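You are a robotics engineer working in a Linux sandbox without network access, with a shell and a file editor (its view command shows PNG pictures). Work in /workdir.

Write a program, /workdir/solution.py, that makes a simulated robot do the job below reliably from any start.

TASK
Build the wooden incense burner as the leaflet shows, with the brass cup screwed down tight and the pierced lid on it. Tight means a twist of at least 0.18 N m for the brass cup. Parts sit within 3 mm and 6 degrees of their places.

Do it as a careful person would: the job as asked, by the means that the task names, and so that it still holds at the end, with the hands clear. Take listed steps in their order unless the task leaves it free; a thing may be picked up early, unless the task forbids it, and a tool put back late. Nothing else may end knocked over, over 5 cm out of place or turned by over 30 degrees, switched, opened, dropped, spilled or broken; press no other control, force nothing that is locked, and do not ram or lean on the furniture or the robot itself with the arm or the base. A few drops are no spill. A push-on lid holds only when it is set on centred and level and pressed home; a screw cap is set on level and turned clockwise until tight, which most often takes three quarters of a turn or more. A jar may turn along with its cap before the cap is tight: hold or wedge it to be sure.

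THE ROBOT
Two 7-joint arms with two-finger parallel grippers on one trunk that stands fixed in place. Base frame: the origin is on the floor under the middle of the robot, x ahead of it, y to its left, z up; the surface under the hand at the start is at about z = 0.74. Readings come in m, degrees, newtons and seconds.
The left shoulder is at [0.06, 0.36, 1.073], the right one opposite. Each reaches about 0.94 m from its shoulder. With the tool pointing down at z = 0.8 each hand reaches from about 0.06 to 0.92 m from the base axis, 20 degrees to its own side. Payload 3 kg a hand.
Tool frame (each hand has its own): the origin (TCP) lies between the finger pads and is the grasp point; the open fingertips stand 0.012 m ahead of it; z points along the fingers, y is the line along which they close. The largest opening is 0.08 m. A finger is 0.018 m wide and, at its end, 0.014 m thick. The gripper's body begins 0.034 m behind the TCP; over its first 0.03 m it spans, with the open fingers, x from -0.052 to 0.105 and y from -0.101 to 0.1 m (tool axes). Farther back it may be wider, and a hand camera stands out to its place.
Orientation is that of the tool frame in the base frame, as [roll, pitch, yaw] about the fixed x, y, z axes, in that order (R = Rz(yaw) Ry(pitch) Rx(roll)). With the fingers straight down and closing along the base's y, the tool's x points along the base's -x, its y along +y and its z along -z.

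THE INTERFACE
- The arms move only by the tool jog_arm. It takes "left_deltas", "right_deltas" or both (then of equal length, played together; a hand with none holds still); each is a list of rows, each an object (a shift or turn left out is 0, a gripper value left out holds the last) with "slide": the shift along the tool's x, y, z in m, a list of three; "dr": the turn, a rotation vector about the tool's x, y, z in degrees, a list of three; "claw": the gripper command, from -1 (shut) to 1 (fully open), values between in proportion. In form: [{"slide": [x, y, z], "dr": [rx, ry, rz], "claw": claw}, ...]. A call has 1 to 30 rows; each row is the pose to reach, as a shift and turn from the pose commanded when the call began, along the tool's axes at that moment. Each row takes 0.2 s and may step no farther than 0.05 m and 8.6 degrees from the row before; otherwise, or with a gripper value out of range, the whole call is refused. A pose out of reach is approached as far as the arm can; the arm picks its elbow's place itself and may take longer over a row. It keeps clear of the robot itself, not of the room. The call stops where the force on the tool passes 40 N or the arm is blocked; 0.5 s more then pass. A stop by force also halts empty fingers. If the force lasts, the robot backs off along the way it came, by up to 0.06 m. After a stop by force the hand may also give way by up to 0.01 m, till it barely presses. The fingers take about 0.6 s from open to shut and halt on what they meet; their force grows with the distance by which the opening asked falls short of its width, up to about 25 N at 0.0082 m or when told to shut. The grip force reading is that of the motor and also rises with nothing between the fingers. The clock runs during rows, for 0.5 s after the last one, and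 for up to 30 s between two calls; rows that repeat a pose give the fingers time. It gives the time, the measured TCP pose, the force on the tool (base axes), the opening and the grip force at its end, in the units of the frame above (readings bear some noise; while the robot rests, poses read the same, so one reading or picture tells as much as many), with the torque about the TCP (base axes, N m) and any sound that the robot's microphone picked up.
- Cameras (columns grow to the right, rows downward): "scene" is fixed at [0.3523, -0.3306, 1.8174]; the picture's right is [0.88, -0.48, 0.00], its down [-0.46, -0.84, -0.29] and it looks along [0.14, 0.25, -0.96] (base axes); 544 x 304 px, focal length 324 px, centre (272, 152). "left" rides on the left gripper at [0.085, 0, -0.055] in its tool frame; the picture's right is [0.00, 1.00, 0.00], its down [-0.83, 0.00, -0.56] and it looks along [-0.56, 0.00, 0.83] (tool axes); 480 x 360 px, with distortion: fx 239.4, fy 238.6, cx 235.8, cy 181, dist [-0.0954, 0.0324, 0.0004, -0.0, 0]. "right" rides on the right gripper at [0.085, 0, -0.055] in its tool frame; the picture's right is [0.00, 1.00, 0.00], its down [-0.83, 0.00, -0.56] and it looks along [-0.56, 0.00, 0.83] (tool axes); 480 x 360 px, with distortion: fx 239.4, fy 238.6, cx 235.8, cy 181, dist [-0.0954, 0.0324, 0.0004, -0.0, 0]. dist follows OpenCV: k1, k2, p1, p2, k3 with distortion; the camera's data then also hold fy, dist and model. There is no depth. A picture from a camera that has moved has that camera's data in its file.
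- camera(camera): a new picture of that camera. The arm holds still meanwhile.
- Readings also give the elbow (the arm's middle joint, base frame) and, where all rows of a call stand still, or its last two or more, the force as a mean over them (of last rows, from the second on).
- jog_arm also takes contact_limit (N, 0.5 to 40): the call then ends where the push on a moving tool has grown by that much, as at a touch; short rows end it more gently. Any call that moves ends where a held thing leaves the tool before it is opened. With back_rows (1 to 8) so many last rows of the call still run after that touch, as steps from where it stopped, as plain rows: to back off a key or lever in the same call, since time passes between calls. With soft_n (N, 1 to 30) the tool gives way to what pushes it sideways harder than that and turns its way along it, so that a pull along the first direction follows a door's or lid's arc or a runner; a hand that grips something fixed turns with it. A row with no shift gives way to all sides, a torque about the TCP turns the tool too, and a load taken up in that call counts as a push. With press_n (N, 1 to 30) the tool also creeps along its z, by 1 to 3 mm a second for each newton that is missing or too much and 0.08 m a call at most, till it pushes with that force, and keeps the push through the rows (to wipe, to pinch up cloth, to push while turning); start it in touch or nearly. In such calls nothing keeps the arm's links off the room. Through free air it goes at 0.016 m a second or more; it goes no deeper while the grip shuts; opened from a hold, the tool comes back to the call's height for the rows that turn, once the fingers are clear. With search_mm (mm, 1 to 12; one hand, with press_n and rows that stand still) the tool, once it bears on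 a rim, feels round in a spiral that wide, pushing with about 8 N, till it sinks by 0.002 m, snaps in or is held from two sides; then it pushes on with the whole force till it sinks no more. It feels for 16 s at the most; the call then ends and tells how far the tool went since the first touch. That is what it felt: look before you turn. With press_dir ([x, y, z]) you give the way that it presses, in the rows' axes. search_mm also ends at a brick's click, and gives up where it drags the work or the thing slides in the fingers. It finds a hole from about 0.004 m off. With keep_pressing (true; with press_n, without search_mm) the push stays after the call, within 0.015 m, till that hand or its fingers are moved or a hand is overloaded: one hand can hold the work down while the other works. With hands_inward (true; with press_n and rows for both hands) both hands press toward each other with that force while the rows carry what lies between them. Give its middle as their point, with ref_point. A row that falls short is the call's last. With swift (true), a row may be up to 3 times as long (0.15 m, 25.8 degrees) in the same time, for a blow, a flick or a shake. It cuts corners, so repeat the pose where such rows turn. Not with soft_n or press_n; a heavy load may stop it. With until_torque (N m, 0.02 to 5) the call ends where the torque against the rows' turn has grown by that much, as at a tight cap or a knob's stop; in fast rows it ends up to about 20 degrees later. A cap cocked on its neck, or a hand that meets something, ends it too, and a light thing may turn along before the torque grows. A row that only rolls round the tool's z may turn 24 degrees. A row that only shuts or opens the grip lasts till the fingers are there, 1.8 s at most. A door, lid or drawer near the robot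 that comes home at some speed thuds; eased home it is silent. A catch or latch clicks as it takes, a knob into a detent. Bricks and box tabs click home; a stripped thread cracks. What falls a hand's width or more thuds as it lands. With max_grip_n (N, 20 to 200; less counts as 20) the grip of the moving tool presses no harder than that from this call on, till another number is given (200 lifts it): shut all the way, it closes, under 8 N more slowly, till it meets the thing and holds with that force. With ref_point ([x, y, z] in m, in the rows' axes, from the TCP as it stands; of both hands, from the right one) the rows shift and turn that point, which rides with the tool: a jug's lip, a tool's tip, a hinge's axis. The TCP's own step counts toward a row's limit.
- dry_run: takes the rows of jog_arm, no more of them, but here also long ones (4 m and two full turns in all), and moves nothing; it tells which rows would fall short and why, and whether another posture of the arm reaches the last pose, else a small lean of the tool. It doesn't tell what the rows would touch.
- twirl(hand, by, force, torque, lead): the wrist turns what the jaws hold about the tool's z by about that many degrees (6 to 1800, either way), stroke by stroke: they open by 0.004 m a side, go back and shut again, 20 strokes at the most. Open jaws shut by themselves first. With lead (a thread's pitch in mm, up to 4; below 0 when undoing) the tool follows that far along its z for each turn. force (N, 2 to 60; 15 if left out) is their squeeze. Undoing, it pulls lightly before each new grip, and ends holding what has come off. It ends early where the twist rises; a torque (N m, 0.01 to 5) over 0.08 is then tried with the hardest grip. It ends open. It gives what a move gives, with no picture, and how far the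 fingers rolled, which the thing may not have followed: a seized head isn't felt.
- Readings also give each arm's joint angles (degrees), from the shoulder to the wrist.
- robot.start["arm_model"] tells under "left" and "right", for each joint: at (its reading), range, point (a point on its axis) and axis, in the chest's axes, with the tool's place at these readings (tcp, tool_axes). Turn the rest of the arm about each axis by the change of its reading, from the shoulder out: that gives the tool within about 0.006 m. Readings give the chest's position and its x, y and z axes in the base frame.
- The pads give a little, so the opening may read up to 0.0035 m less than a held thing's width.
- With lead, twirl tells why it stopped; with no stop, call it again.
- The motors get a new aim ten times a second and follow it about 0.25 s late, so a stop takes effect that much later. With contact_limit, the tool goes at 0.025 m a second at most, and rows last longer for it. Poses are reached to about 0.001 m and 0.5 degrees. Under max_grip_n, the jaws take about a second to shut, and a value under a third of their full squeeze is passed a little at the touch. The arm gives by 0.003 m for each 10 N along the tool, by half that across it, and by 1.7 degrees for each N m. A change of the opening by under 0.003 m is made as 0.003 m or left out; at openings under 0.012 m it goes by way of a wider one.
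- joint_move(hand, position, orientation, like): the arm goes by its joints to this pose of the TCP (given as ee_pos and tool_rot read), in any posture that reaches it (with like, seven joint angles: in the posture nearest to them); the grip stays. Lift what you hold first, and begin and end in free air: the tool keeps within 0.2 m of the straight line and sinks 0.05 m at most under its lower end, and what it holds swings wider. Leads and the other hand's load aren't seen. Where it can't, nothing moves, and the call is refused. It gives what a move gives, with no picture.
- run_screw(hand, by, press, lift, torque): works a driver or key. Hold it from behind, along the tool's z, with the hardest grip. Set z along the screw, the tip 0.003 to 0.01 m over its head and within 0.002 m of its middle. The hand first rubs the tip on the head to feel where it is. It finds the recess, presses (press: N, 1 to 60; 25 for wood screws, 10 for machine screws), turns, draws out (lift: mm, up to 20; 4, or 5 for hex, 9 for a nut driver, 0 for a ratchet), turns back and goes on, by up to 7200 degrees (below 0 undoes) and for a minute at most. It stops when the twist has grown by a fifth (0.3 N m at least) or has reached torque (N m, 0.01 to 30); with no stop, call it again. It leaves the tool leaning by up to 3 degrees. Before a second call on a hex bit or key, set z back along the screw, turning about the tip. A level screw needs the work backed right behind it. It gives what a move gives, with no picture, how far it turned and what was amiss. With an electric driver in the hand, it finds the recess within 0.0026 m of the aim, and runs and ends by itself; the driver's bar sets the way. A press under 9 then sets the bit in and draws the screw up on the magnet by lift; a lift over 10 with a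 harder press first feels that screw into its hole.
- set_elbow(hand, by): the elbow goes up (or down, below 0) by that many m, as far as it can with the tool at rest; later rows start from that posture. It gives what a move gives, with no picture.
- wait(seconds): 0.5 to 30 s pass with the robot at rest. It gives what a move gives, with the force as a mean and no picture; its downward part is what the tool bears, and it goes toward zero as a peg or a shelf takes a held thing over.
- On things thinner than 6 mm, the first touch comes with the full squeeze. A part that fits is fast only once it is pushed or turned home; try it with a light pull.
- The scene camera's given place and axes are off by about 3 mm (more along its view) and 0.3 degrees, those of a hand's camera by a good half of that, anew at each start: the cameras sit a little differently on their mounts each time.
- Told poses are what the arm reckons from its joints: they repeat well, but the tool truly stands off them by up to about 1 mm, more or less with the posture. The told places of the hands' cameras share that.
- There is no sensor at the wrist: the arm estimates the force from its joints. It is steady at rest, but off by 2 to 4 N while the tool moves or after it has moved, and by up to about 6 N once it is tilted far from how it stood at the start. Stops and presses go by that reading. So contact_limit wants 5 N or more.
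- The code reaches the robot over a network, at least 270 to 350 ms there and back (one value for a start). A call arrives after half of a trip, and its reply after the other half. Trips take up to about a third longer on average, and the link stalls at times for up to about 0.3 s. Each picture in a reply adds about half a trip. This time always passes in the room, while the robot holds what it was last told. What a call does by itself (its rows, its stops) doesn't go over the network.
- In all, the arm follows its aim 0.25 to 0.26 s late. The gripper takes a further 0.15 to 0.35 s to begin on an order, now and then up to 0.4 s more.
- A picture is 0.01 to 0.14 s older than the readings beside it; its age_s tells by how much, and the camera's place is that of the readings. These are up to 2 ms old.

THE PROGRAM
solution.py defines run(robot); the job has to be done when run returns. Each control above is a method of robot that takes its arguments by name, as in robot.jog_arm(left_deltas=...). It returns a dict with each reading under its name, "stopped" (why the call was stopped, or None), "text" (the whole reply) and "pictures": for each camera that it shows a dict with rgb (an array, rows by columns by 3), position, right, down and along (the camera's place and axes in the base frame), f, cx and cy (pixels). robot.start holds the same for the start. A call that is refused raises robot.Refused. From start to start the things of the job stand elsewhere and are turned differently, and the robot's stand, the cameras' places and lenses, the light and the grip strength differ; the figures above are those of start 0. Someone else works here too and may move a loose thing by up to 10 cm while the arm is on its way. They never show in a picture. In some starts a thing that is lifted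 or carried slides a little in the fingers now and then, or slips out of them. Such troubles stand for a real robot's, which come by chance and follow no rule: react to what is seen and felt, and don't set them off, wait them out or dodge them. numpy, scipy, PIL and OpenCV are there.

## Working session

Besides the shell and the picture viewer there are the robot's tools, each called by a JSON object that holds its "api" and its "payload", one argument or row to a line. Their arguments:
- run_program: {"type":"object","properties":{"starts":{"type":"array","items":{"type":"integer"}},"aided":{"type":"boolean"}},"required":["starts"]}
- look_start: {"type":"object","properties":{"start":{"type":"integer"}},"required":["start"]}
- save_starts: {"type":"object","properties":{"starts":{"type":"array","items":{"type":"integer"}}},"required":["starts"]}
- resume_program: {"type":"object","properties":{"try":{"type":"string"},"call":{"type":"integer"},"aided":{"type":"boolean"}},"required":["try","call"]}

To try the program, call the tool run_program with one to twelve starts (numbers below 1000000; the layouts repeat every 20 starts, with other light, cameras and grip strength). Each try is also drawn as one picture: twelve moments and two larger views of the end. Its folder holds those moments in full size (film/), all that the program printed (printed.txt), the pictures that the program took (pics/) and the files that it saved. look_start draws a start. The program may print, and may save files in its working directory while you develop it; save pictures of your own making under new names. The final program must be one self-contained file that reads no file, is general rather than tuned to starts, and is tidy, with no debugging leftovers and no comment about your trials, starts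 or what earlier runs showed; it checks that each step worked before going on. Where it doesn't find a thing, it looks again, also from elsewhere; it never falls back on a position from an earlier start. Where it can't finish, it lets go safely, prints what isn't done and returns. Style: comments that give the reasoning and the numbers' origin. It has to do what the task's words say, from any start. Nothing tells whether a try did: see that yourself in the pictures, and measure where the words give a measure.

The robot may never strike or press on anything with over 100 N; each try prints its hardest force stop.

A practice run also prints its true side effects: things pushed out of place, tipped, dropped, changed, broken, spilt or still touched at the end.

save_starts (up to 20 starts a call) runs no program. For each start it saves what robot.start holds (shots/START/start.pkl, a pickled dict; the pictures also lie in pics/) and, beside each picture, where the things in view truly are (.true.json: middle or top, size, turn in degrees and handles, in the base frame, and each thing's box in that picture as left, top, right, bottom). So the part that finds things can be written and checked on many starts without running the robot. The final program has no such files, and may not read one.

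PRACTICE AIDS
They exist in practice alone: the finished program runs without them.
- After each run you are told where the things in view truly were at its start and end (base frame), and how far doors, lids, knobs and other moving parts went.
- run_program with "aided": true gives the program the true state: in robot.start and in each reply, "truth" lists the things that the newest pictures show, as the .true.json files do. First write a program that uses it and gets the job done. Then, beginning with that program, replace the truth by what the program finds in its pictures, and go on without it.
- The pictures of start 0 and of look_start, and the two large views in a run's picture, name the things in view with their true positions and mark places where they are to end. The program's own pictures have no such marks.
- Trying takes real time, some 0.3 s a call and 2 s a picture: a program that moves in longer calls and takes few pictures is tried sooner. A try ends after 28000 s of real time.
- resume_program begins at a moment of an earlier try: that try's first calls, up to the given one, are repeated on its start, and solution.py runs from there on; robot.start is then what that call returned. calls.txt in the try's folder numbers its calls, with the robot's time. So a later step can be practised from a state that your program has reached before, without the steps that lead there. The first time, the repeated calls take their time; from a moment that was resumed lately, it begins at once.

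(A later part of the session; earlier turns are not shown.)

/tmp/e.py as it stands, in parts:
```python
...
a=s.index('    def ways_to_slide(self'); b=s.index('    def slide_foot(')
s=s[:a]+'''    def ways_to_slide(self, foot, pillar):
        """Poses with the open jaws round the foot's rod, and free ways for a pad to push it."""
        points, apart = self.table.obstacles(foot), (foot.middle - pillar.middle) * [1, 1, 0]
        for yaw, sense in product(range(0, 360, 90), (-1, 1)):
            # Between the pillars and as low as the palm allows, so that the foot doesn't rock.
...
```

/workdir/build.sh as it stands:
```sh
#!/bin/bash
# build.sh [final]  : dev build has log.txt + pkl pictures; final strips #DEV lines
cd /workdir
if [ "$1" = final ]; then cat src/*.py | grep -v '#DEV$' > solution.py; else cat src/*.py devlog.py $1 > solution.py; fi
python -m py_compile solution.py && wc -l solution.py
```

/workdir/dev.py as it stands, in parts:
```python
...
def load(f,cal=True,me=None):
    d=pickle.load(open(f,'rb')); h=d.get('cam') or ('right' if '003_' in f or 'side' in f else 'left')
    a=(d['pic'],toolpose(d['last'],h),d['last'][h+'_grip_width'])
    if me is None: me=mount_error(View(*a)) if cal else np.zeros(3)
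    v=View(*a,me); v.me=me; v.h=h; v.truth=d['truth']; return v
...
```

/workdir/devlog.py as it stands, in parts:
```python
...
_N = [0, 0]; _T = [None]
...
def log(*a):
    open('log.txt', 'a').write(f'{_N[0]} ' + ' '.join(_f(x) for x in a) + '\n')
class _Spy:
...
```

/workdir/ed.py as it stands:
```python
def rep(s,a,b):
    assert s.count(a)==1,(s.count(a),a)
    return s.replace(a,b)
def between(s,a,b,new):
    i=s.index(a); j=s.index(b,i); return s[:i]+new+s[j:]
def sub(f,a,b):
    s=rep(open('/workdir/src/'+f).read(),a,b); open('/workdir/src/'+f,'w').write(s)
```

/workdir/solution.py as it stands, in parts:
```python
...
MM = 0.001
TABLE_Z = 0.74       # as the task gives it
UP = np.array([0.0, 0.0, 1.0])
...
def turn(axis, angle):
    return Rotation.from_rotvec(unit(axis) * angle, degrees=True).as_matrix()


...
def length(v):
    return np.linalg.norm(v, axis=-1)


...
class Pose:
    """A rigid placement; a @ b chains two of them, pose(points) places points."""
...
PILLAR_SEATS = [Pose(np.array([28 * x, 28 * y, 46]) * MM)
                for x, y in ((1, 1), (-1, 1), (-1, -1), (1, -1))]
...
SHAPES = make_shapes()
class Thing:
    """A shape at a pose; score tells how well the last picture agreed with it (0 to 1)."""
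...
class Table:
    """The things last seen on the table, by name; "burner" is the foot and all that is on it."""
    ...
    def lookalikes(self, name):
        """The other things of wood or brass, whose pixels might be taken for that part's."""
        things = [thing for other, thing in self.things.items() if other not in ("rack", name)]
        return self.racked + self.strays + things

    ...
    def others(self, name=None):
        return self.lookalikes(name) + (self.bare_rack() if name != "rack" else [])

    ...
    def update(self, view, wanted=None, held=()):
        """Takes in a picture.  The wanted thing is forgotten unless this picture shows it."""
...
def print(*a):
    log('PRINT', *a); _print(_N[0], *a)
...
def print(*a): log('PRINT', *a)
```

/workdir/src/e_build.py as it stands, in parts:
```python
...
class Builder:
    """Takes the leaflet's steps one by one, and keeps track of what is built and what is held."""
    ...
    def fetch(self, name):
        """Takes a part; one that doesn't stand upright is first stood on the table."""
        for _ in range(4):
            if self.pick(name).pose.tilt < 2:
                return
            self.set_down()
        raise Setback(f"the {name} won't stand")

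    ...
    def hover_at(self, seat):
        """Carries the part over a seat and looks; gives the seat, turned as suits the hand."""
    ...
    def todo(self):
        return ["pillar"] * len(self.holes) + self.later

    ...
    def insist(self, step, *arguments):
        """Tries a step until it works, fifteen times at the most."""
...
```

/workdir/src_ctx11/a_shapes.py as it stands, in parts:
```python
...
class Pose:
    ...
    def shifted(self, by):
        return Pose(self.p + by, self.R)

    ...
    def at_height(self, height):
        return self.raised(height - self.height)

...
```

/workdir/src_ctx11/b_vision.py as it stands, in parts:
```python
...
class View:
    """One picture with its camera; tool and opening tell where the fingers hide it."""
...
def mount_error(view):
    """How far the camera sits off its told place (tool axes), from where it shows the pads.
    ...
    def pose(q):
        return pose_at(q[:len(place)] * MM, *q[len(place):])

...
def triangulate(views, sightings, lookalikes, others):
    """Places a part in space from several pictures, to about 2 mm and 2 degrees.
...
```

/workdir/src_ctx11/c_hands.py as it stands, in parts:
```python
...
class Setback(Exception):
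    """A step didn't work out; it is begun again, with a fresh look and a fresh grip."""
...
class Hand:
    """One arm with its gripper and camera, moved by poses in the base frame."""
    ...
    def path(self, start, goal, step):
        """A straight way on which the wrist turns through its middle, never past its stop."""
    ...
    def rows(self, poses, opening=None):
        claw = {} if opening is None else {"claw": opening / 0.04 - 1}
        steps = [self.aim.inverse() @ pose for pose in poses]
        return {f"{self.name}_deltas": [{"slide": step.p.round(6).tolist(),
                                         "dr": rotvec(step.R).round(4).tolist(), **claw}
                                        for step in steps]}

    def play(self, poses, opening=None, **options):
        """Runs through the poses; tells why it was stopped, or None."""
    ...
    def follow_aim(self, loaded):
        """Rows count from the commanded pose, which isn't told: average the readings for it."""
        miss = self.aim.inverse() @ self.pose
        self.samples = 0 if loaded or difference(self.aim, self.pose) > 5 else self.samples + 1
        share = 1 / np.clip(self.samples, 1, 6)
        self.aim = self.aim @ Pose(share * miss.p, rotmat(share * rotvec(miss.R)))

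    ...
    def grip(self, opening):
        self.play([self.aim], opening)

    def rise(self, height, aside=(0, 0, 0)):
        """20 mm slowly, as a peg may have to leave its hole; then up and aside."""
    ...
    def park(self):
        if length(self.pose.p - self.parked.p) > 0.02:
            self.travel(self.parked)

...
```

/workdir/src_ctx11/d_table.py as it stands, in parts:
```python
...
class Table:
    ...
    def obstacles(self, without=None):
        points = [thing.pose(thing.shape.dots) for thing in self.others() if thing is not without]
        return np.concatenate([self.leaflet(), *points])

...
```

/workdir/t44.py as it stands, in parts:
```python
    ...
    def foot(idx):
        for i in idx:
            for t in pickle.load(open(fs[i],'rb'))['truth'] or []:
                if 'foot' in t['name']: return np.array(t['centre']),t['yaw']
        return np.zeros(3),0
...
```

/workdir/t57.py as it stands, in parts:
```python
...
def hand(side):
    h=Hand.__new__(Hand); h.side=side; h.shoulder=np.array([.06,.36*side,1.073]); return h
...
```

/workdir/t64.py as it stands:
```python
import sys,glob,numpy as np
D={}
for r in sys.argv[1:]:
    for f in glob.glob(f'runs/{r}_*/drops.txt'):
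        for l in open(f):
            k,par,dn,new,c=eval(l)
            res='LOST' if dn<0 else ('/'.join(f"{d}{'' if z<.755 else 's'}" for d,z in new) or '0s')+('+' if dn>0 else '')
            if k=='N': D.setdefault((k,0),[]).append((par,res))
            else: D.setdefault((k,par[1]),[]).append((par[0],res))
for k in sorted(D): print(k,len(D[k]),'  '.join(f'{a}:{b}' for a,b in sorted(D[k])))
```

```bash
cd /workdir && ./build.sh final; grep -n "^class \|^def " src/b_vision.py | tr '\n' ' '; sed -n '/^class View/,/def /p' src/b_vision.py | head -8; sed -n '/^def triangulate/,/^def [a-su-z]/p;/^def distinct/,/^def [a-ce-z]/p' src/b_vision.py; cat runs/096_start712/pics/141_left.json; python t30.py 096_start719 4 0.6 142 150 154 156 158 160 172 176; cp v/a.png v/a719.png; python t30.py 096_start712 4 0.6 152 154 156 159 161 163 166 171; python - <<'E'
import cv2,numpy as np
cv2.imwrite('/workdir/v/a.png',np.vstack([cv2.imread('/workdir/v/a.png'),cv2.imread('/workdir/v/a719.png')]))
E
```

```text
2102 solution.py
13:def ramp(x, zero, one): 17:def sample(image, uv): 25:class View: 172:def settle(residuals, weights, jacobian, prior, drift, reach): 205:def edge_equations(view, thing, others, reach, frame): 218:def fit(views, thing, freedom, others=(), reaches=(8, 4, 2), frame=None): 238:def edge_score(offsets, weights): 243:def shows_through(view, thing, screen): 252:def mount_error(view): 278:def fringe(mask): 283:def silhouettes(view, things): 294:def colour_agreement(view, thing, others): 305:def measure(view, thing, freedom, others=(), reaches=(8, 4, 2)): 313:def measure_held(view, shape, grip, others): 337:def from_above(view, image, height=0.0): 342:def blobs(view, image, height, width): 352:def convex_mask(view, shape, pose): 357:def mark_bare_wood(view, thing, screens=()):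 363:def unexplained(view, things): 370:def evidence_for(shape, view, pixels): 375:def cover(evidence, shape, pose_at, place, angles): 396:def likely_places(view, shape, width, pixels): 411:def detect(view, shape, width, attitudes, others=(), freedom=ON_TABLE): 439:def distinct(view, things): 450:def triangulate(views, sightings, lookalikes, others): class View:
    """One picture with its camera; tool and opening tell where the fingers hide it."""

    def __init__(self, picture, tool=None, opening=0.0, mount_error=(0, 0, 0)):
def distinct(view, things):
    """Of things that claim the same pixels, only the one that fits best."""
    kept, taken = [], np.zeros_like(view.free)
    for thing in sorted(things, key=lambda thing: -thing.score):
        mask = convex_mask(view, thing.shape, thing.pose)
        if (mask & taken).sum() <= 0.3 * mask.sum():
            kept.append(thing)
            taken |= mask
    return kept


def triangulate(views, sightings, lookalikes, others):
def triangulate(views, sightings, lookalikes, others):
    """Places a part in space from several pictures, to about 2 mm and 2 degrees.

    A sighting is a camera's place and the part as fitted from there; if it lies higher than
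    was supposed, it is nearer on the same line of sight.
    """
    def pose_at(seen, middle, yaw, tilt):
        R = turn(UP, yaw) @ turn(np.cross(UP, seen.pose.axis), tilt) @ seen.pose.R
        return Pose(middle, R) @ Pose(-shape.middle)

    def fitted(pose):
        return fit(views, Thing(shape, pose), LOOSE, others, (10, 5, 2))

    shape = sightings[0][1].shape
    evidence = {view: evidence_for(shape, view, unexplained(view, lookalikes)) for view in views}
    covers = [cover(evidence, shape, partial(pose_at, seen),
                    seen.middle + unit(eye - seen.middle) * nearer * MM, [0, 0])
              for eye, seen in sightings for nearer in (0, 20, 40, 60)]
    first = best = fitted(max(covers, key=lambda entry: entry[0])[1])
    # Against the foot's wood and brass its colour misleads, so a poor fit is tried at other angles.
    for _ in range(6):
        if best.score > FOUND + 0.1:
            return best
        best = max((fitted(pose_at(best, best.middle, yaw, tilt))
                    for yaw in (-20, 0, 20) for tilt in (-20, 0, 20)), key=lambda one: one.score)
    return first


{"position": [0.4511, 0.2044, 1.0107], "right": [0.6482, 0.7615, 0.0088], "down": [0.6261, -0.5395, 0.5631], "along": [0.4335, -0.3595, -0.8263], "f": 239.4, "cx": 235.8, "cy": 181.0, "fy": 238.6, "dist": [-0.0954, 0.0324, 0.0004, -0.0, 0], "model": "radial", "age_s": 0.125}
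```

View /workdir/v/a.png

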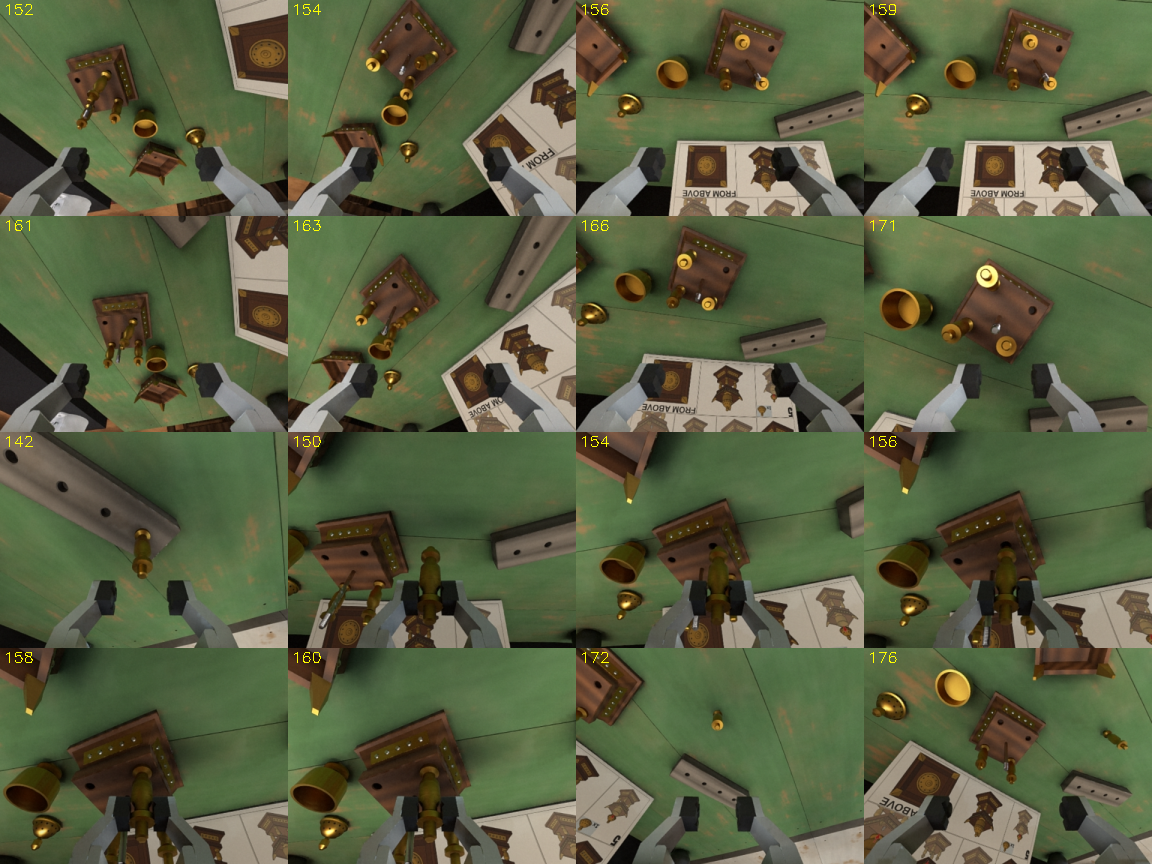

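```bash
cd /workdir && cat > t66.py <<'E'
import json,glob,sys,numpy as np,cv2
from solution import *
def view(run,n,w=.08,me=[None]):
    f=glob.glob(f'runs/{run}/pics/{n:03d}_*.json')[0]; j=json.load(open(f)); j['rgb']=cv2.imread(f[:-4]+'png')[...,::-1].copy()
    r,d,a=(np.array(j[k]) for k in ('right','down','along'))
    s=np.sin(np.radians(34)); c=np.cos(np.radians(34))
    R=Rotation.from_matrix(np.stack([r,d,a],1)@np.array([[0,1,0],[-c,0,-s],[-s,0,c]])).as_matrix()
    tool=Pose(np.array(j['position'])-R@[.085,0,-.055],R)
    if me[0] is None: me[0]=mount_error(View(j,tool,w))
    return View(j,tool,w,me[0])
def f(t): return '(%.0f %.0f %.0f y%.0f t%.0f)s%.2f'%(*(t.middle/MM),t.pose.yaw,t.pose.tilt,t.score)
if __name__=='__main__':
    run='096_start712'; view(run,152)
    T=Table(); foot=Pose([.531,.078,TABLE_Z],turn(UP,77))
    seats=[s for s in PILLAR_SEATS if length(foot(s.p)[:2]-[.51,.112])>.02]; print([foot(s(SHAPES['pillar'].middle)).round(3) for s in seats])
    sh=sum(map(SHAPES['pillar'].placed,seats),SHAPES['foot']); T.shapes['burner']=sh; T.things['burner']=T.last_seen['burner']=Thing(sh,foot,.8)
    T.tumbled={'pillar'}; vs=[];si=[]
    for n in (145,147,149,152,154,156,159,161,163):
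        v=view(run,n); T.update(v,'pillar' if n>157 else None); print(n,*[k+f(t) for k,t in T.things.items() if k in('burner','pillar')],[f(t) for t in T.strays])
        if n>157:
            vs.append(v)
            if 'pillar' in T.things: si.append((v.pose.p,T.things['pillar']))
    if si: print(f(triangulate(vs,si,T.lookalikes('pillar'),T.others('pillar'))))
E
python t66.py; sed -n '/^def detect/,/^def distinct/p' src/b_vision.py; sed -n '/def would_show/,/^$/p' src/b_vision.py
```

```text
[array([0.497, 0.057, 0.821]), array([0.552, 0.044, 0.821]), array([0.565, 0.099, 0.821])]
145 burner(532 77 807 y77 t0)s0.70 pillar(543 94 831 y-12 t0)s0.46 []
147 burner(531 77 807 y77 t0)s0.64 pillar(547 92 831 y-16 t0)s0.48 []
149 burner(532 77 806 y77 t0)s0.66 pillar(607 75 749 y3 t90)s0.52 []
152 burner(530 77 807 y77 t0)s0.62 []
154 burner(532 78 807 y77 t0)s0.64 pillar(547 93 831 y12 t0)s0.48 []
156 burner(532 78 807 y77 t0)s0.74 pillar(575 123 749 y32 t90)s0.49 []
159 burner(532 78 807 y77 t0)s0.73 pillar(563 120 749 y-154 t90)s0.46 ['(578 108 749 y71 t90)s0.48']
161 burner(530 77 806 y77 t0)s0.69 pillar(578 108 749 y71 t90)s0.48 []
163 burner(532 77 807 y77 t0)s0.65 []
(555 94 826 y-152 t20)s0.60
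def detect(view, shape, width, attitudes, others=(), freedom=ON_TABLE):
    """Every place where the shape may rest in one of the attitudes (yaw, tilt)."""
    pixels = unexplained(view, others)
    evidence = {view: evidence_for(shape, view, pixels)}
    found = []
    for xy, floor in likely_places(view, shape, width, pixels):
        covers = [cover(evidence, shape, partial(shape.resting, tilt=tilt, floor=floor), xy, [yaw])
                  for yaw, tilt in attitudes]
        for worth, pose in sorted(covers, key=lambda entry: -entry[0])[:3]:
            # The ground round it tells a real part from those printed on the leaflet.
            mask = convex_mask(view, shape, pose)
            around = fringe(mask) & pixels
            on_ground = view.ground[around].sum() / max(around.sum(), 1)
            if worth > 0 and on_ground > 0.25:
                rough = Thing(shape, pose)
                found += [measure(view, start, MEASURED, others, (4, 2))
                          for start in (rough, fit([view], rough, freedom, others, (12, 6)))]
                # On a pillar 10 pixels wide, gleams outshine the edges: its colour has to do.
                if width < 0.04 and length(pose.p - view.pose.p) < 0.48:
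                    agreement = (colour_agreement(view, rough, others) * ramp(on_ground, 0.3, 0.55)
                                 * ramp(pixels[mask > 0].mean(), 0.3, 0.6))
                    least = 0.75 if floor else 0.5       # what wood can feign there, or elsewhere
                    found.append(Thing(shape, pose, FOUND + 0.14 * (agreement - least)))
    # Tilted at will and half out of the picture, a model fits the room's furniture too.
    found = [thing for thing in found if thing.pose.tilt < 3 or view.share_of(thing) > 0.75]
    return sorted(found, key=lambda thing: -thing.score)


def distinct(view, things):
    def would_show(self, thing, screens):
        """Whether a thing is so near and so plainly in view that it couldn't be missed."""
        return (self.share_of(thing) > 0.95 and length(thing.middle - self.pose.p) < 0.42
                and not (screens and self.hidden(thing.middle[None], screens)[0]))
```

```bash
cd /workdir && cat > xg.py <<'E'

class _Dropped(Exception): pass
def run(robot):
    spy = _Spy(robot); b = Builder(spy); b.insist(b.survey)
    rng = np.random.default_rng(int(robot.start['pictures']['left']['rgb'].sum()))
    known = []; mode = [None]; play = Hand.play
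    def new_strays():
        out = []
        for cam in ('scene', b.hand.name):
            for t in spy.camera(camera=cam)['truth']:
                c = np.array(t['centre'])
                if t['name'].endswith('pillar') and abs(c[2] - .791) > .002 and all(length(c - k) > .003 for k in known):
                    known.append(c); out.append(c)
        return out
    def pl(s, poses, opening=None, **o):
        if not (b.part and mode[0] and opening is None and not o): return play(s, poses, opening, **o)
        foot = b.table.last_seen['burner'].pose
        if mode[0] == 'R': k = int(rng.integers(3, 7))
        else:
            r = [length((t.p - foot.p)[:2]) for t in poses]
            if r[-1] > .09: return play(s, poses, opening, **o)
            k = max(next(i for i, x in enumerate(r) if x < .09) - int(rng.integers(0, 3)), 0)
        poses = (poses + [poses[-1]] * 3)[:k + 4]; rows = s.rows(poses); R = list(rows.values())[0]
        R[k]['claw'] = (s.width + .006) / .04 - 1; R[k + 1]['claw'] = R[k]['claw']
        for r in R[k + 2:]: r['claw'] = -1
        s.reply = spy.jog_arm(**rows); s.aim = poses[-1]; s.follow_aim(True)
        raise _Dropped(k, poses[k](b.grip.p))
    Hand.play = pl
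    for i in range(4):
        mode[0] = 'RF'[int(rng.random() < .5)]
        try:
            b.table.sought = {'burner', 'rack', *b.todo()}; b.table.tumbled = set(); b.fetch('pillar'); b.hover_at(b.holes[int(rng.integers(4))])
        except _Dropped as e: k, s = e.args
        except Setback as e: print(e); k, s = -1, b.hand.pose.p
        m, mode[0], w = mode[0], None, b.hand.width; b.part = None
        with suppress(Setback): b.hand.grip(.03)
        b.hand.rise(.3); b.hand.grip(.08); new = new_strays()
        if not new: b.hand.park(); new = new_strays()
        open('drops.txt', 'a').write(repr((m, [k if m == 'R' else round(float(length((s - b.table.last_seen['burner'].pose.p)[:2]) / MM)), int(w > .003)], 0 if new else -1, [(round(float(length((c - s)[:2])) * 100), float(c[2])) for c in new], _N[0])) + '\n')
def print(*a): log('PRINT', *a)
E
./build.sh xg.py
```

```text
2201 solution.py
```

{"api": "run_program", "payload": {
  "starts": [0,1,2,3,4,6,7,9,10,12,18,19],
  "aided": true
}}

```text
start 0: the program ran to its end; ended at 125 s after 79 calls; force stops 0; side effects: none; picture: runs/099_start0/film.png
truly, at the start (base frame, m): burner foot middle [0.532, -0.096, 0.806], turned 93.0 degrees; brass pillar middle [0.559, 0.22, 0.791], turned -124.0 degrees; brass pillar middle [0.533, 0.182, 0.791], turned -124.0 degrees; brass pillar middle [0.508, 0.144, 0.791], turned -124.0 degrees; brass pillar middle [0.482, 0.106, 0.791], turned -124.0 degrees; burner crown middle [0.663, -0.283, 0.77], turned -142.0 degrees; pierced lid middle [0.436, -0.282, 0.766], turned -97.0 degrees; brass cup middle [0.577, -0.483, 0.766], turned 106.0 degrees; pillar rack middle [0.52, 0.163, 0.753], turned -124.0 degrees; leaflet middle [0.872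, 0.051, 0.873], turned -85.0 degrees
truly, at the end (base frame, m): burner foot middle [0.532, -0.097, 0.806], turned 92.0 degrees; brass pillar middle [0.559, 0.22, 0.791], turned -124.0 degrees; brass pillar middle [0.641, -0.127, 0.749], turned -158.0 degrees; brass pillar middle [0.43, 0.189, 0.749], turned 107.0 degrees; brass pillar middle [0.509, 0.058, 0.749], turned 121.0 degrees; burner crown middle [0.663, -0.283, 0.77], turned -142.0 degrees; pierced lid middle [0.436, -0.282, 0.766], turned -97.0 degrees; brass cup middle [0.577, -0.483, 0.766], turned 106.0 degrees; pillar rack middle [0.52, 0.163, 0.753], turned -124.0 degrees

start 1: the program ran to its end; ended at 118 s after 81 calls; force stops 0; side effects: burner pillar is still touched; picture: runs/099_start1/film.png
truly, at the start (base frame, m): burner foot middle [0.652, 0.058, 0.806], turned 19.0 degrees; brass pillar middle [0.536, 0.351, 0.791], turned -80.0 degrees; brass pillar middle [0.544, 0.306, 0.791], turned -80.0 degrees; brass pillar middle [0.552, 0.261, 0.791], turned -80.0 degrees; brass pillar middle [0.56, 0.215, 0.791], turned -80.0 degrees; burner crown middle [0.593, -0.21, 0.77], turned -70.0 degrees; pierced lid middle [0.636, -0.336, 0.766], turned -69.0 degrees; brass cup middle [0.637, -0.423, 0.766], turned -58.0 degrees; pillar rack middle [0.548, 0.283, 0.753], turned -80.0 degrees
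truly, at the end (base frame, m): burner foot middle [0.653, 0.058, 0.806], turned 19.0 degrees; brass pillar middle [0.437, 0.361, 0.749], turned -106.0 degrees; brass pillar middle [0.605, 0.323, 0.748], turned -56.0 degrees; brass pillar middle [0.573, 0.15, 0.775], turned -86.0 degrees; burner crown middle [0.593, -0.21, 0.77], turned -70.0 degrees; pierced lid middle [0.636, -0.336, 0.766], turned -69.0 degrees; brass cup middle [0.637, -0.423, 0.766], turned -58.0 degrees; pillar rack middle [0.548, 0.283, 0.753], turned -80.0 degrees

start 2: the program ran to its end; ended at 112 s after 71 calls; force stops 0; side effects: none; picture: runs/099_start2/film.png
truly, at the start (base frame, m): burner foot middle [0.642, 0.001, 0.806], turned 160.0 degrees; brass pillar middle [0.639, 0.33, 0.791], turned -99.0 degrees; brass pillar middle [0.632, 0.284, 0.791], turned -99.0 degrees; brass pillar middle [0.624, 0.239, 0.791], turned -99.0 degrees; brass pillar middle [0.617, 0.193, 0.791], turned -99.0 degrees; burner crown middle [0.388, -0.008, 0.77], turned 9.0 degrees; pierced lid middle [0.628, -0.382, 0.766], turned -83.0 degrees; brass cup middle [0.64, -0.239, 0.766], turned -143.0 degrees; pillar rack middle [0.628, 0.261, 0.753], turned -99.0 degrees; leaflet middle [0.874, -0.093, 0.873], turned -90.0 degrees
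truly, at the end (base frame, m): burner foot middle [0.642, 0.001, 0.806], turned 160.0 degrees; brass pillar middle [0.535, -0.051, 0.749], turned 163.0 degrees; brass pillar middle [0.532, 0.238, 0.756], turned 178.0 degrees; brass pillar middle [0.543, 0.218, 0.748], turned 71.0 degrees; burner crown middle [0.388, -0.008, 0.77], turned 9.0 degrees; pierced lid middle [0.628, -0.382, 0.766], turned -83.0 degrees; brass cup middle [0.64, -0.239, 0.766], turned -143.0 degrees; leaflet middle [0.874, -0.093, 0.873], turned -90.0 degrees; pillar rack middle [0.62, 0.259, 0.753], turned -99.0 degrees

start 3: the program ran to its end; ended at 114 s after 74 calls; force stops 0; side effects: none; picture: runs/099_start3/film.png
truly, at the start (base frame, m): burner foot middle [0.53, -0.019, 0.806], turned 80.0 degrees; brass pillar middle [0.677, 0.256, 0.791], turned -97.0 degrees; brass pillar middle [0.671, 0.21, 0.791], turned -97.0 degrees; brass pillar middle [0.665, 0.165, 0.791], turned -97.0 degrees; brass pillar middle [0.659, 0.119, 0.791], turned -97.0 degrees; burner crown middle [0.596, -0.209, 0.77], turned 45.0 degrees; pierced lid middle [0.74, -0.434, 0.766], turned -55.0 degrees; brass cup middle [0.599, -0.346, 0.766], turned -167.0 degrees; pillar rack middle [0.668, 0.188, 0.753], turned -97.0 degrees
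truly, at the end (base frame, m): burner foot middle [0.529, -0.022, 0.806], turned 81.0 degrees; brass pillar middle [0.586, 0.265, 0.749], turned -101.0 degrees; brass pillar middle [0.5, 0.14, 0.749], turned -89.0 degrees; brass pillar middle [0.484, 0.178, 0.749], turned -54.0 degrees; brass pillar middle [0.622, 0.117, 0.801], turned -82.0 degrees; burner crown middle [0.596, -0.209, 0.77], turned 45.0 degrees; pierced lid middle [0.74, -0.434, 0.766], turned -55.0 degrees; brass cup middle [0.599, -0.346, 0.766], turned -167.0 degrees; pillar rack middle [0.662, 0.186, 0.753], turned -101.0 degrees

start 4: the program ran to its end; ended at 119 s after 76 calls; force stops 0; side effects: none; picture: runs/099_start4/film.png
truly, at the start (base frame, m): burner foot middle [0.627, 0.072, 0.806], turned 21.0 degrees; brass pillar middle [0.532, 0.339, 0.791], turned -82.0 degrees; brass pillar middle [0.538, 0.294, 0.791], turned -82.0 degrees; brass pillar middle [0.545, 0.248, 0.791], turned -82.0 degrees; brass pillar middle [0.552, 0.203, 0.791], turned -82.0 degrees; burner crown middle [0.649, -0.152, 0.77], turned 97.0 degrees; pierced lid middle [0.402, -0.091, 0.766], turned 109.0 degrees; brass cup middle [0.654, -0.32, 0.766], turned -40.0 degrees; pillar rack middle [0.542, 0.271, 0.753], turned -82.0 degrees; leaflet middle [0.899, 0.028, 0.873], turned -87.0 degrees
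truly, at the end (base frame, m): burner foot middle [0.628, 0.071, 0.806], turned 21.0 degrees; brass pillar middle [0.777, 0.209, 0.749], turned -173.0 degrees; brass pillar middle [0.373, 0.221, 0.749], turned -161.0 degrees; brass pillar middle [0.594, 0.159, 0.748], turned -164.0 degrees; brass pillar middle [0.48, 0.199, 0.749], turned -82.0 degrees; burner crown middle [0.649, -0.152, 0.77], turned 97.0 degrees; pierced lid middle [0.402, -0.091, 0.766], turned 109.0 degrees; brass cup middle [0.654, -0.32, 0.766], turned -40.0 degrees; pillar rack middle [0.539, 0.27, 0.753], turned -84.0 degrees; leaflet middle [0.899, 0.028, 0.873], turned -87.0 degrees

start 6: the program ran to its end; ended at 109 s after 69 calls; force stops 0; side effects: none; picture: runs/099_start6/film.png
truly, at the start (base frame, m): burner foot middle [0.489, 0.129, 0.806], turned 159.0 degrees; brass pillar middle [0.643, 0.402, 0.791], turned -91.0 degrees; brass pillar middle [0.642, 0.356, 0.791], turned -91.0 degrees; brass pillar middle [0.641, 0.31, 0.791], turned -91.0 degrees; brass pillar middle [0.64, 0.264, 0.791], turned -91.0 degrees; burner crown middle [0.578, -0.109, 0.77], turned 136.0 degrees; pierced lid middle [0.434, -0.281, 0.766], turned 33.0 degrees; brass cup middle [0.753, -0.148, 0.766], turned -170.0 degrees
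truly, at the end (base frame, m): burner foot middle [0.489, 0.128, 0.806], turned 159.0 degrees; brass pillar middle [0.426, 0.268, 0.749], turned -75.0 degrees; brass pillar middle [0.53, 0.304, 0.749], turned -112.0 degrees; brass pillar middle [0.516, 0.217, 0.749], turned -111.0 degrees; burner crown middle [0.578, -0.109, 0.77], turned 136.0 degrees; pierced lid middle [0.434, -0.281, 0.766], turned 33.0 degrees; brass cup middle [0.753, -0.148, 0.766], turned -170.0 degrees; pillar rack middle [0.642, 0.333, 0.753], turned -91.0 degrees; leaflet middle [0.869, 0.149, 0.873], turned -104.0 degrees

start 7: the program ran to its end; ended at 122 s after 79 calls; force stops 0; side effects: none; picture: runs/099_start7/film.png
truly, at the start (base frame, m): burner foot middle [0.531, 0.045, 0.806], turned 3.0 degrees; brass pillar middle [0.685, 0.344, 0.791], turned -98.0 degrees; brass pillar middle [0.679, 0.299, 0.791], turned -98.0 degrees; brass pillar middle [0.673, 0.253, 0.791], turned -98.0 degrees; brass pillar middle [0.667, 0.208, 0.791], turned -98.0 degrees; burner crown middle [0.573, -0.17, 0.77], turned 145.0 degrees; pierced lid middle [0.792, -0.332, 0.766], turned 12.0 degrees; brass cup middle [0.708, -0.193, 0.766], turned 121.0 degrees; pillar rack middle [0.676, 0.276, 0.753], turned -98.0 degrees; leaflet middle [0.899, -0.041, 0.873], turned -91.0 degrees
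truly, at the end (base frame, m): burner foot middle [0.531, 0.044, 0.806], turned 3.0 degrees; brass pillar middle [0.475, 0.128, 0.749], turned -107.0 degrees; brass pillar middle [0.616, 0.3, 0.749], turned -17.0 degrees; brass pillar middle [0.74, 0.315, 0.757], turned 152.0 degrees; brass pillar middle [0.549, 0.153, 0.749], turned 71.0 degrees; burner crown middle [0.573, -0.17, 0.77], turned 145.0 degrees; pierced lid middle [0.792, -0.332, 0.766], turned 12.0 degrees; brass cup middle [0.708, -0.193, 0.766], turned 121.0 degrees; pillar rack middle [0.67, 0.268, 0.753], turned -99.0 degrees

start 9: the program ran to its end; ended at 108 s after 71 calls; force stops 0; side effects: none; picture: runs/099_start9/film.png
truly, at the start (base frame, m): burner foot middle [0.383, -0.058, 0.806], turned -105.0 degrees; brass pillar middle [0.553, 0.338, 0.791], turned -82.0 degrees; brass pillar middle [0.559, 0.292, 0.791], turned -82.0 degrees; brass pillar middle [0.566, 0.247, 0.791], turned -82.0 degrees; brass pillar middle [0.572, 0.201, 0.791], turned -82.0 degrees; burner crown middle [0.607, -0.112, 0.77], turned -75.0 degrees; pierced lid middle [0.616, -0.365, 0.766], turned 155.0 degrees; brass cup middle [0.524, -0.257, 0.766], turned -77.0 degrees; pillar rack middle [0.562, 0.269, 0.753], turned -82.0 degrees; leaflet middle [0.811, -0.033, 0.873], turned -85.0 degrees
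truly, at the end (base frame, m): burner foot middle [0.384, -0.058, 0.806], turned -105.0 degrees; brass pillar middle [0.281, 0.003, 0.749], turned 8.0 degrees; brass pillar middle [0.486, 0.281, 0.749], turned -80.0 degrees; brass pillar middle [0.503, 0.247, 0.775], turned -83.0 degrees; burner crown middle [0.607, -0.112, 0.77], turned -75.0 degrees; pierced lid middle [0.616, -0.365, 0.766], turned 155.0 degrees; brass cup middle [0.524, -0.257, 0.766], turned -77.0 degrees; pillar rack middle [0.558, 0.268, 0.753], turned -83.0 degrees

start 10: the program ran to its end; ended at 130 s after 81 calls; force stops 0; side effects: burner pillar is still touched; picture: runs/099_start10/film.png
truly, at the start (base frame, m): burner foot middle [0.519, -0.16, 0.806], turned -48.0 degrees; brass pillar middle [0.594, 0.19, 0.791], turned -82.0 degrees; brass pillar middle [0.6, 0.144, 0.791], turned -82.0 degrees; brass pillar middle [0.606, 0.099, 0.791], turned -82.0 degrees; brass pillar middle [0.613, 0.053, 0.791], turned -82.0 degrees; burner crown middle [0.452, 0.139, 0.77], turned 57.0 degrees; pierced lid middle [0.778, -0.317, 0.766], turned 156.0 degrees; brass cup middle [0.4, -0.318, 0.766], turned -20.0 degrees; pillar rack middle [0.603, 0.121, 0.753], turned -82.0 degrees; leaflet middle [0.836, -0.022, 0.873], turned -84.0 degrees
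truly, at the end (base frame, m): burner foot middle [0.519, -0.16, 0.806], turned -48.0 degrees; brass pillar middle [0.529, 0.203, 0.749], turned -149.0 degrees; brass pillar middle [0.386, -0.178, 0.749], turned -23.0 degrees; brass pillar middle [0.613, -0.156, 0.749], turned 17.0 degrees; burner crown middle [0.451, 0.138, 0.77], turned 57.0 degrees; pierced lid middle [0.778, -0.317, 0.766], turned 156.0 degrees; brass cup middle [0.4, -0.318, 0.766], turned -20.0 degrees; pillar rack middle [0.603, 0.121, 0.753], turned -82.0 degrees; leaflet middle [0.836, -0.022, 0.873], turned -84.0 degrees

start 12: the program ran to its end; ended at 130 s after 86 calls; force stops 0; side effects: none; picture: runs/099_start12/film.png
truly, at the start (base frame, m): burner foot middle [0.531, 0.079, 0.806], turned 76.0 degrees; brass pillar middle [0.629, 0.347, 0.791], turned -64.0 degrees; brass pillar middle [0.649, 0.305, 0.791], turned -64.0 degrees; brass pillar middle [0.669, 0.264, 0.791], turned -64.0 degrees; brass pillar middle [0.69, 0.223, 0.791], turned -64.0 degrees; burner crown middle [0.53, -0.191, 0.77], turned 127.0 degrees; pierced lid middle [0.659, -0.163, 0.766], turned 169.0 degrees; brass cup middle [0.565, -0.043, 0.766], turned -89.0 degrees; pillar rack middle [0.659, 0.285, 0.753], turned -64.0 degrees
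truly, at the end (base frame, m): burner foot middle [0.529, 0.075, 0.806], turned 74.0 degrees; brass pillar middle [0.543, 0.168, 0.749], turned -27.0 degrees; brass pillar middle [0.693, 0.245, 0.774], turned -131.0 degrees; brass pillar middle [0.666, 0.176, 0.748], turned -162.0 degrees; burner crown middle [0.53, -0.191, 0.77], turned 127.0 degrees; pierced lid middle [0.659, -0.163, 0.766], turned 169.0 degrees; brass cup middle [0.565, -0.043, 0.766], turned -89.0 degrees; pillar rack middle [0.66, 0.285, 0.753], turned -64.0 degrees; leaflet middle [0.86, 0.151, 0.873], turned -87.0 degrees

start 18: the program ran to its end; ended at 105 s after 71 calls; force stops 0; side effects: burner pillar on the floor; picture: runs/099_start18/film.png
truly, at the start (base frame, m): burner foot middle [0.406, 0.093, 0.806], turned -2.0 degrees; brass pillar middle [0.436, 0.354, 0.791], turned -78.0 degrees; brass pillar middle [0.446, 0.309, 0.791], turned -78.0 degrees; brass pillar middle [0.456, 0.264, 0.791], turned -78.0 degrees; brass pillar middle [0.465, 0.219, 0.791], turned -78.0 degrees; burner crown middle [0.341, -0.087, 0.77], turned -161.0 degrees; pierced lid middle [0.545, -0.252, 0.766], turned -105.0 degrees; brass cup middle [0.595, -0.003, 0.766], turned 48.0 degrees; pillar rack middle [0.451, 0.286, 0.753], turned -78.0 degrees
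truly, at the end (base frame, m): burner foot middle [0.405, 0.092, 0.806], turned -2.0 degrees; brass pillar middle [0.359, 0.244, 0.749], turned 52.0 degrees; brass pillar middle [0.707, 0.11, 0.749], turned 179.0 degrees; burner crown middle [0.341, -0.087, 0.77], turned -161.0 degrees; pierced lid middle [0.545, -0.252, 0.766], turned -105.0 degrees; brass cup middle [0.595, -0.003, 0.766], turned 48.0 degrees; pillar rack middle [0.451, 0.286, 0.753], turned -78.0 degrees; leaflet middle [0.811, 0.075, 0.873], turned -91.0 degrees

start 19: the program ran to its end; ended at 112 s after 73 calls; force stops 0; side effects: none; picture: runs/099_start19/film.png
truly, at the start (base frame, m): burner foot middle [0.616, -0.179, 0.806], turned -78.0 degrees; brass pillar middle [0.54, 0.184, 0.791], turned -68.0 degrees; brass pillar middle [0.558, 0.142, 0.791], turned -68.0 degrees; brass pillar middle [0.575, 0.099, 0.791], turned -68.0 degrees; brass pillar middle [0.592, 0.057, 0.791], turned -68.0 degrees; burner crown middle [0.434, -0.223, 0.77], turned 46.0 degrees; pierced lid middle [0.728, -0.38, 0.766], turned 21.0 degrees; brass cup middle [0.605, -0.299, 0.766], turned 120.0 degrees; pillar rack middle [0.566, 0.121, 0.753], turned -68.0 degrees; leaflet middle [0.858, -0.105, 0.873], turned -86.0 degrees
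truly, at the end (base frame, m): burner foot middle [0.618, -0.182, 0.806], turned -80.0 degrees; brass pillar middle [0.5, 0.185, 0.801], turned -73.0 degrees; brass pillar middle [0.454, 0.14, 0.749], turned -89.0 degrees; brass pillar middle [0.724, -0.01, 0.749], turned -130.0 degrees; brass pillar middle [0.554, -0.061, 0.775], turned -78.0 degrees; burner crown middle [0.434, -0.223, 0.77], turned 46.0 degrees; pierced lid middle [0.728, -0.38, 0.766], turned 21.0 degrees; brass cup middle [0.605, -0.299, 0.766], turned 120.0 degrees; pillar rack middle [0.559, 0.122, 0.753], turned -65.0 degrees
```

```bash
cd /workdir; python t64.py 099 | sed 's/LOST/unseen/g'; ./build.sh final
```

```text
('F', 0) 24 72:9  73:23  79:41  80:2  85:11  90:6  90:7  90:7  91:3/10  95:10  100:5  101:17  103:7  105:52  108:11  108:7/11  112:8/3  116:52  117:4  117:5  117:6  121:0s  128:19/3  134:0s
('R', 0) 14 4:3s  4:9s  4:unseen  4:unseen  5:16  5:39/11/20  5:4  5:5  5:7/9  5:8  5:9  6:5  6:6  6:6
('R', 1) 10 3:11s/11/16  3:4s  3:4s  3:7  3:7  3:7  3:8/13  4:10  4:6s  4:9
2102 solution.py
```

```bash
cd /workdir; for s in 1 10 18; do echo $s; cat runs/099_start$s/drops.txt; grep ">>" runs/099_start$s/log.txt | cut -c1-120; done; grep -n "rise(\|lift(" src/*.py
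```

```text
1
('F', [121, 0], 0, [(0, 0.775)], 26)
('F', [101, 0], 0, [(17, 0.748)], 46)
('F', [116, 0], 0, [(52, 0.148)], 66)
('R', [4, 1], 0, [(10, 0.749)], 81)
41   >> jog_arm heard: thud
62   >> jog_arm heard: thud
10
('F', [103, 0], 0, [(7, 0.749)], 25)
('F', [79, 0], 0, [(41, 0.748)], 46)
('F', [90, 0], 0, [(7, 0.749)], 66)
('R', [5, 0], 0, [(5, 0.749)], 81)
20   >> jog_arm heard: thud
18
('F', [105, 0], 0, [(52, 0.009)], 21)
('R', [4, 0], -1, [], 39)
('R', [5, 0], 0, [(9, 0.749)], 54)
('F', [73, 0], 0, [(23, 0.749)], 71)
18   >> jog_arm heard: thud, thud
66   >> jog_arm heard: thud
src/c_hands.py:184:    def rise(self, height, aside=(0, 0, 0)):
src/c_hands.py:194:        self.rise(min(goal.height, 0.24))            # above the finished burner, 0.219 m high
src/c_hands.py:213:        self.rise(aloft.height)
src/e_build.py:303:    def lift(self, aside):
src/e_build.py:304:        self.hand.rise(self.least_heights([self.hand.aim.shifted(aside)], LOW)[0], aside)
src/e_build.py:359:        self.lift(aside)
src/e_build.py:838:            self.lift(self.sidestep(hand.aim))
src/e_build.py:844:            hand.rise(self.carry_height() + 60 * MM)
```

```bash
cd /workdir; PYTHONPATH=. python - <<'E'
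from ed import rep
s=open('xg.py').read()
s=rep(s,"        mode[0] = 'RF'[int(rng.random() < .5)]\n","        mode[0], V[0] = VARIANTS[(i + off) % len(VARIANTS)]; setup()\n")
s=rep(s,"    Hand.play = pl\n","    Hand.play = pl; off = int(rng.integers(4))\n")
s=rep(s,"k = int(rng.integers(3, 7))","k = int(rng.integers(2, len(poses) - 1))")
s=rep(s,"k = max(next(i for i, x in enumerate(r) if x < .09) - int(rng.integers(0, 3)), 0)","r0 = rng.uniform(.092, .125); k = next(i for i, x in enumerate(r) if x < r0)\n            if k > 22: play(s, poses[:k - 10]); poses = poses[k - 10:]; k = 10")
s=rep(s,"int(w > .003)]","V[0]]")
s+='''
V = [None]; VARIANTS = [('F', 'low'), ('F', 'slow')]
_lh, _to, _route = Builder.least_heights, Table.tall_obstacles, Hand.route
def setup():
    v = V[0]
    Builder.least_heights = (lambda s, poses, floor: _lh(s, poses, .04 if len(poses) == 1 else .026)) if 'low' in v.split('+') else _lh
    Table.tall_obstacles = (lambda s: np.vstack([_to(s), s.obstacles()])) if 'low' in v.split('+') else _to
    Hand.route = (lambda s, st, step: _route(s, st, .008 if step == .025 else step)) if 'slow' in v else _route
def _rise(self, height, aside=(0, 0, 0)):
    start = self.aim
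    if height > start.height + 5 * MM:
        clear = start.at_height(min(height, start.height + 20 * MM)); away = clear.shifted(aside).at_height(height)
        way = self.path(start, clear, 5 * MM)
        if V[0] == 'straight' and length(np.array(aside, float)) > 0:
            up = start.at_height(min(height, start.height + 44 * MM)); way += self.path(clear, up, .025); clear = up
        if self.play(way + self.path(clear, away, 0.025)): raise Setback('caught')
Hand.rise = _rise
'''
open('xh.py','w').write(s)
E
./build.sh xh.py
```

```text
2219 solution.py
```

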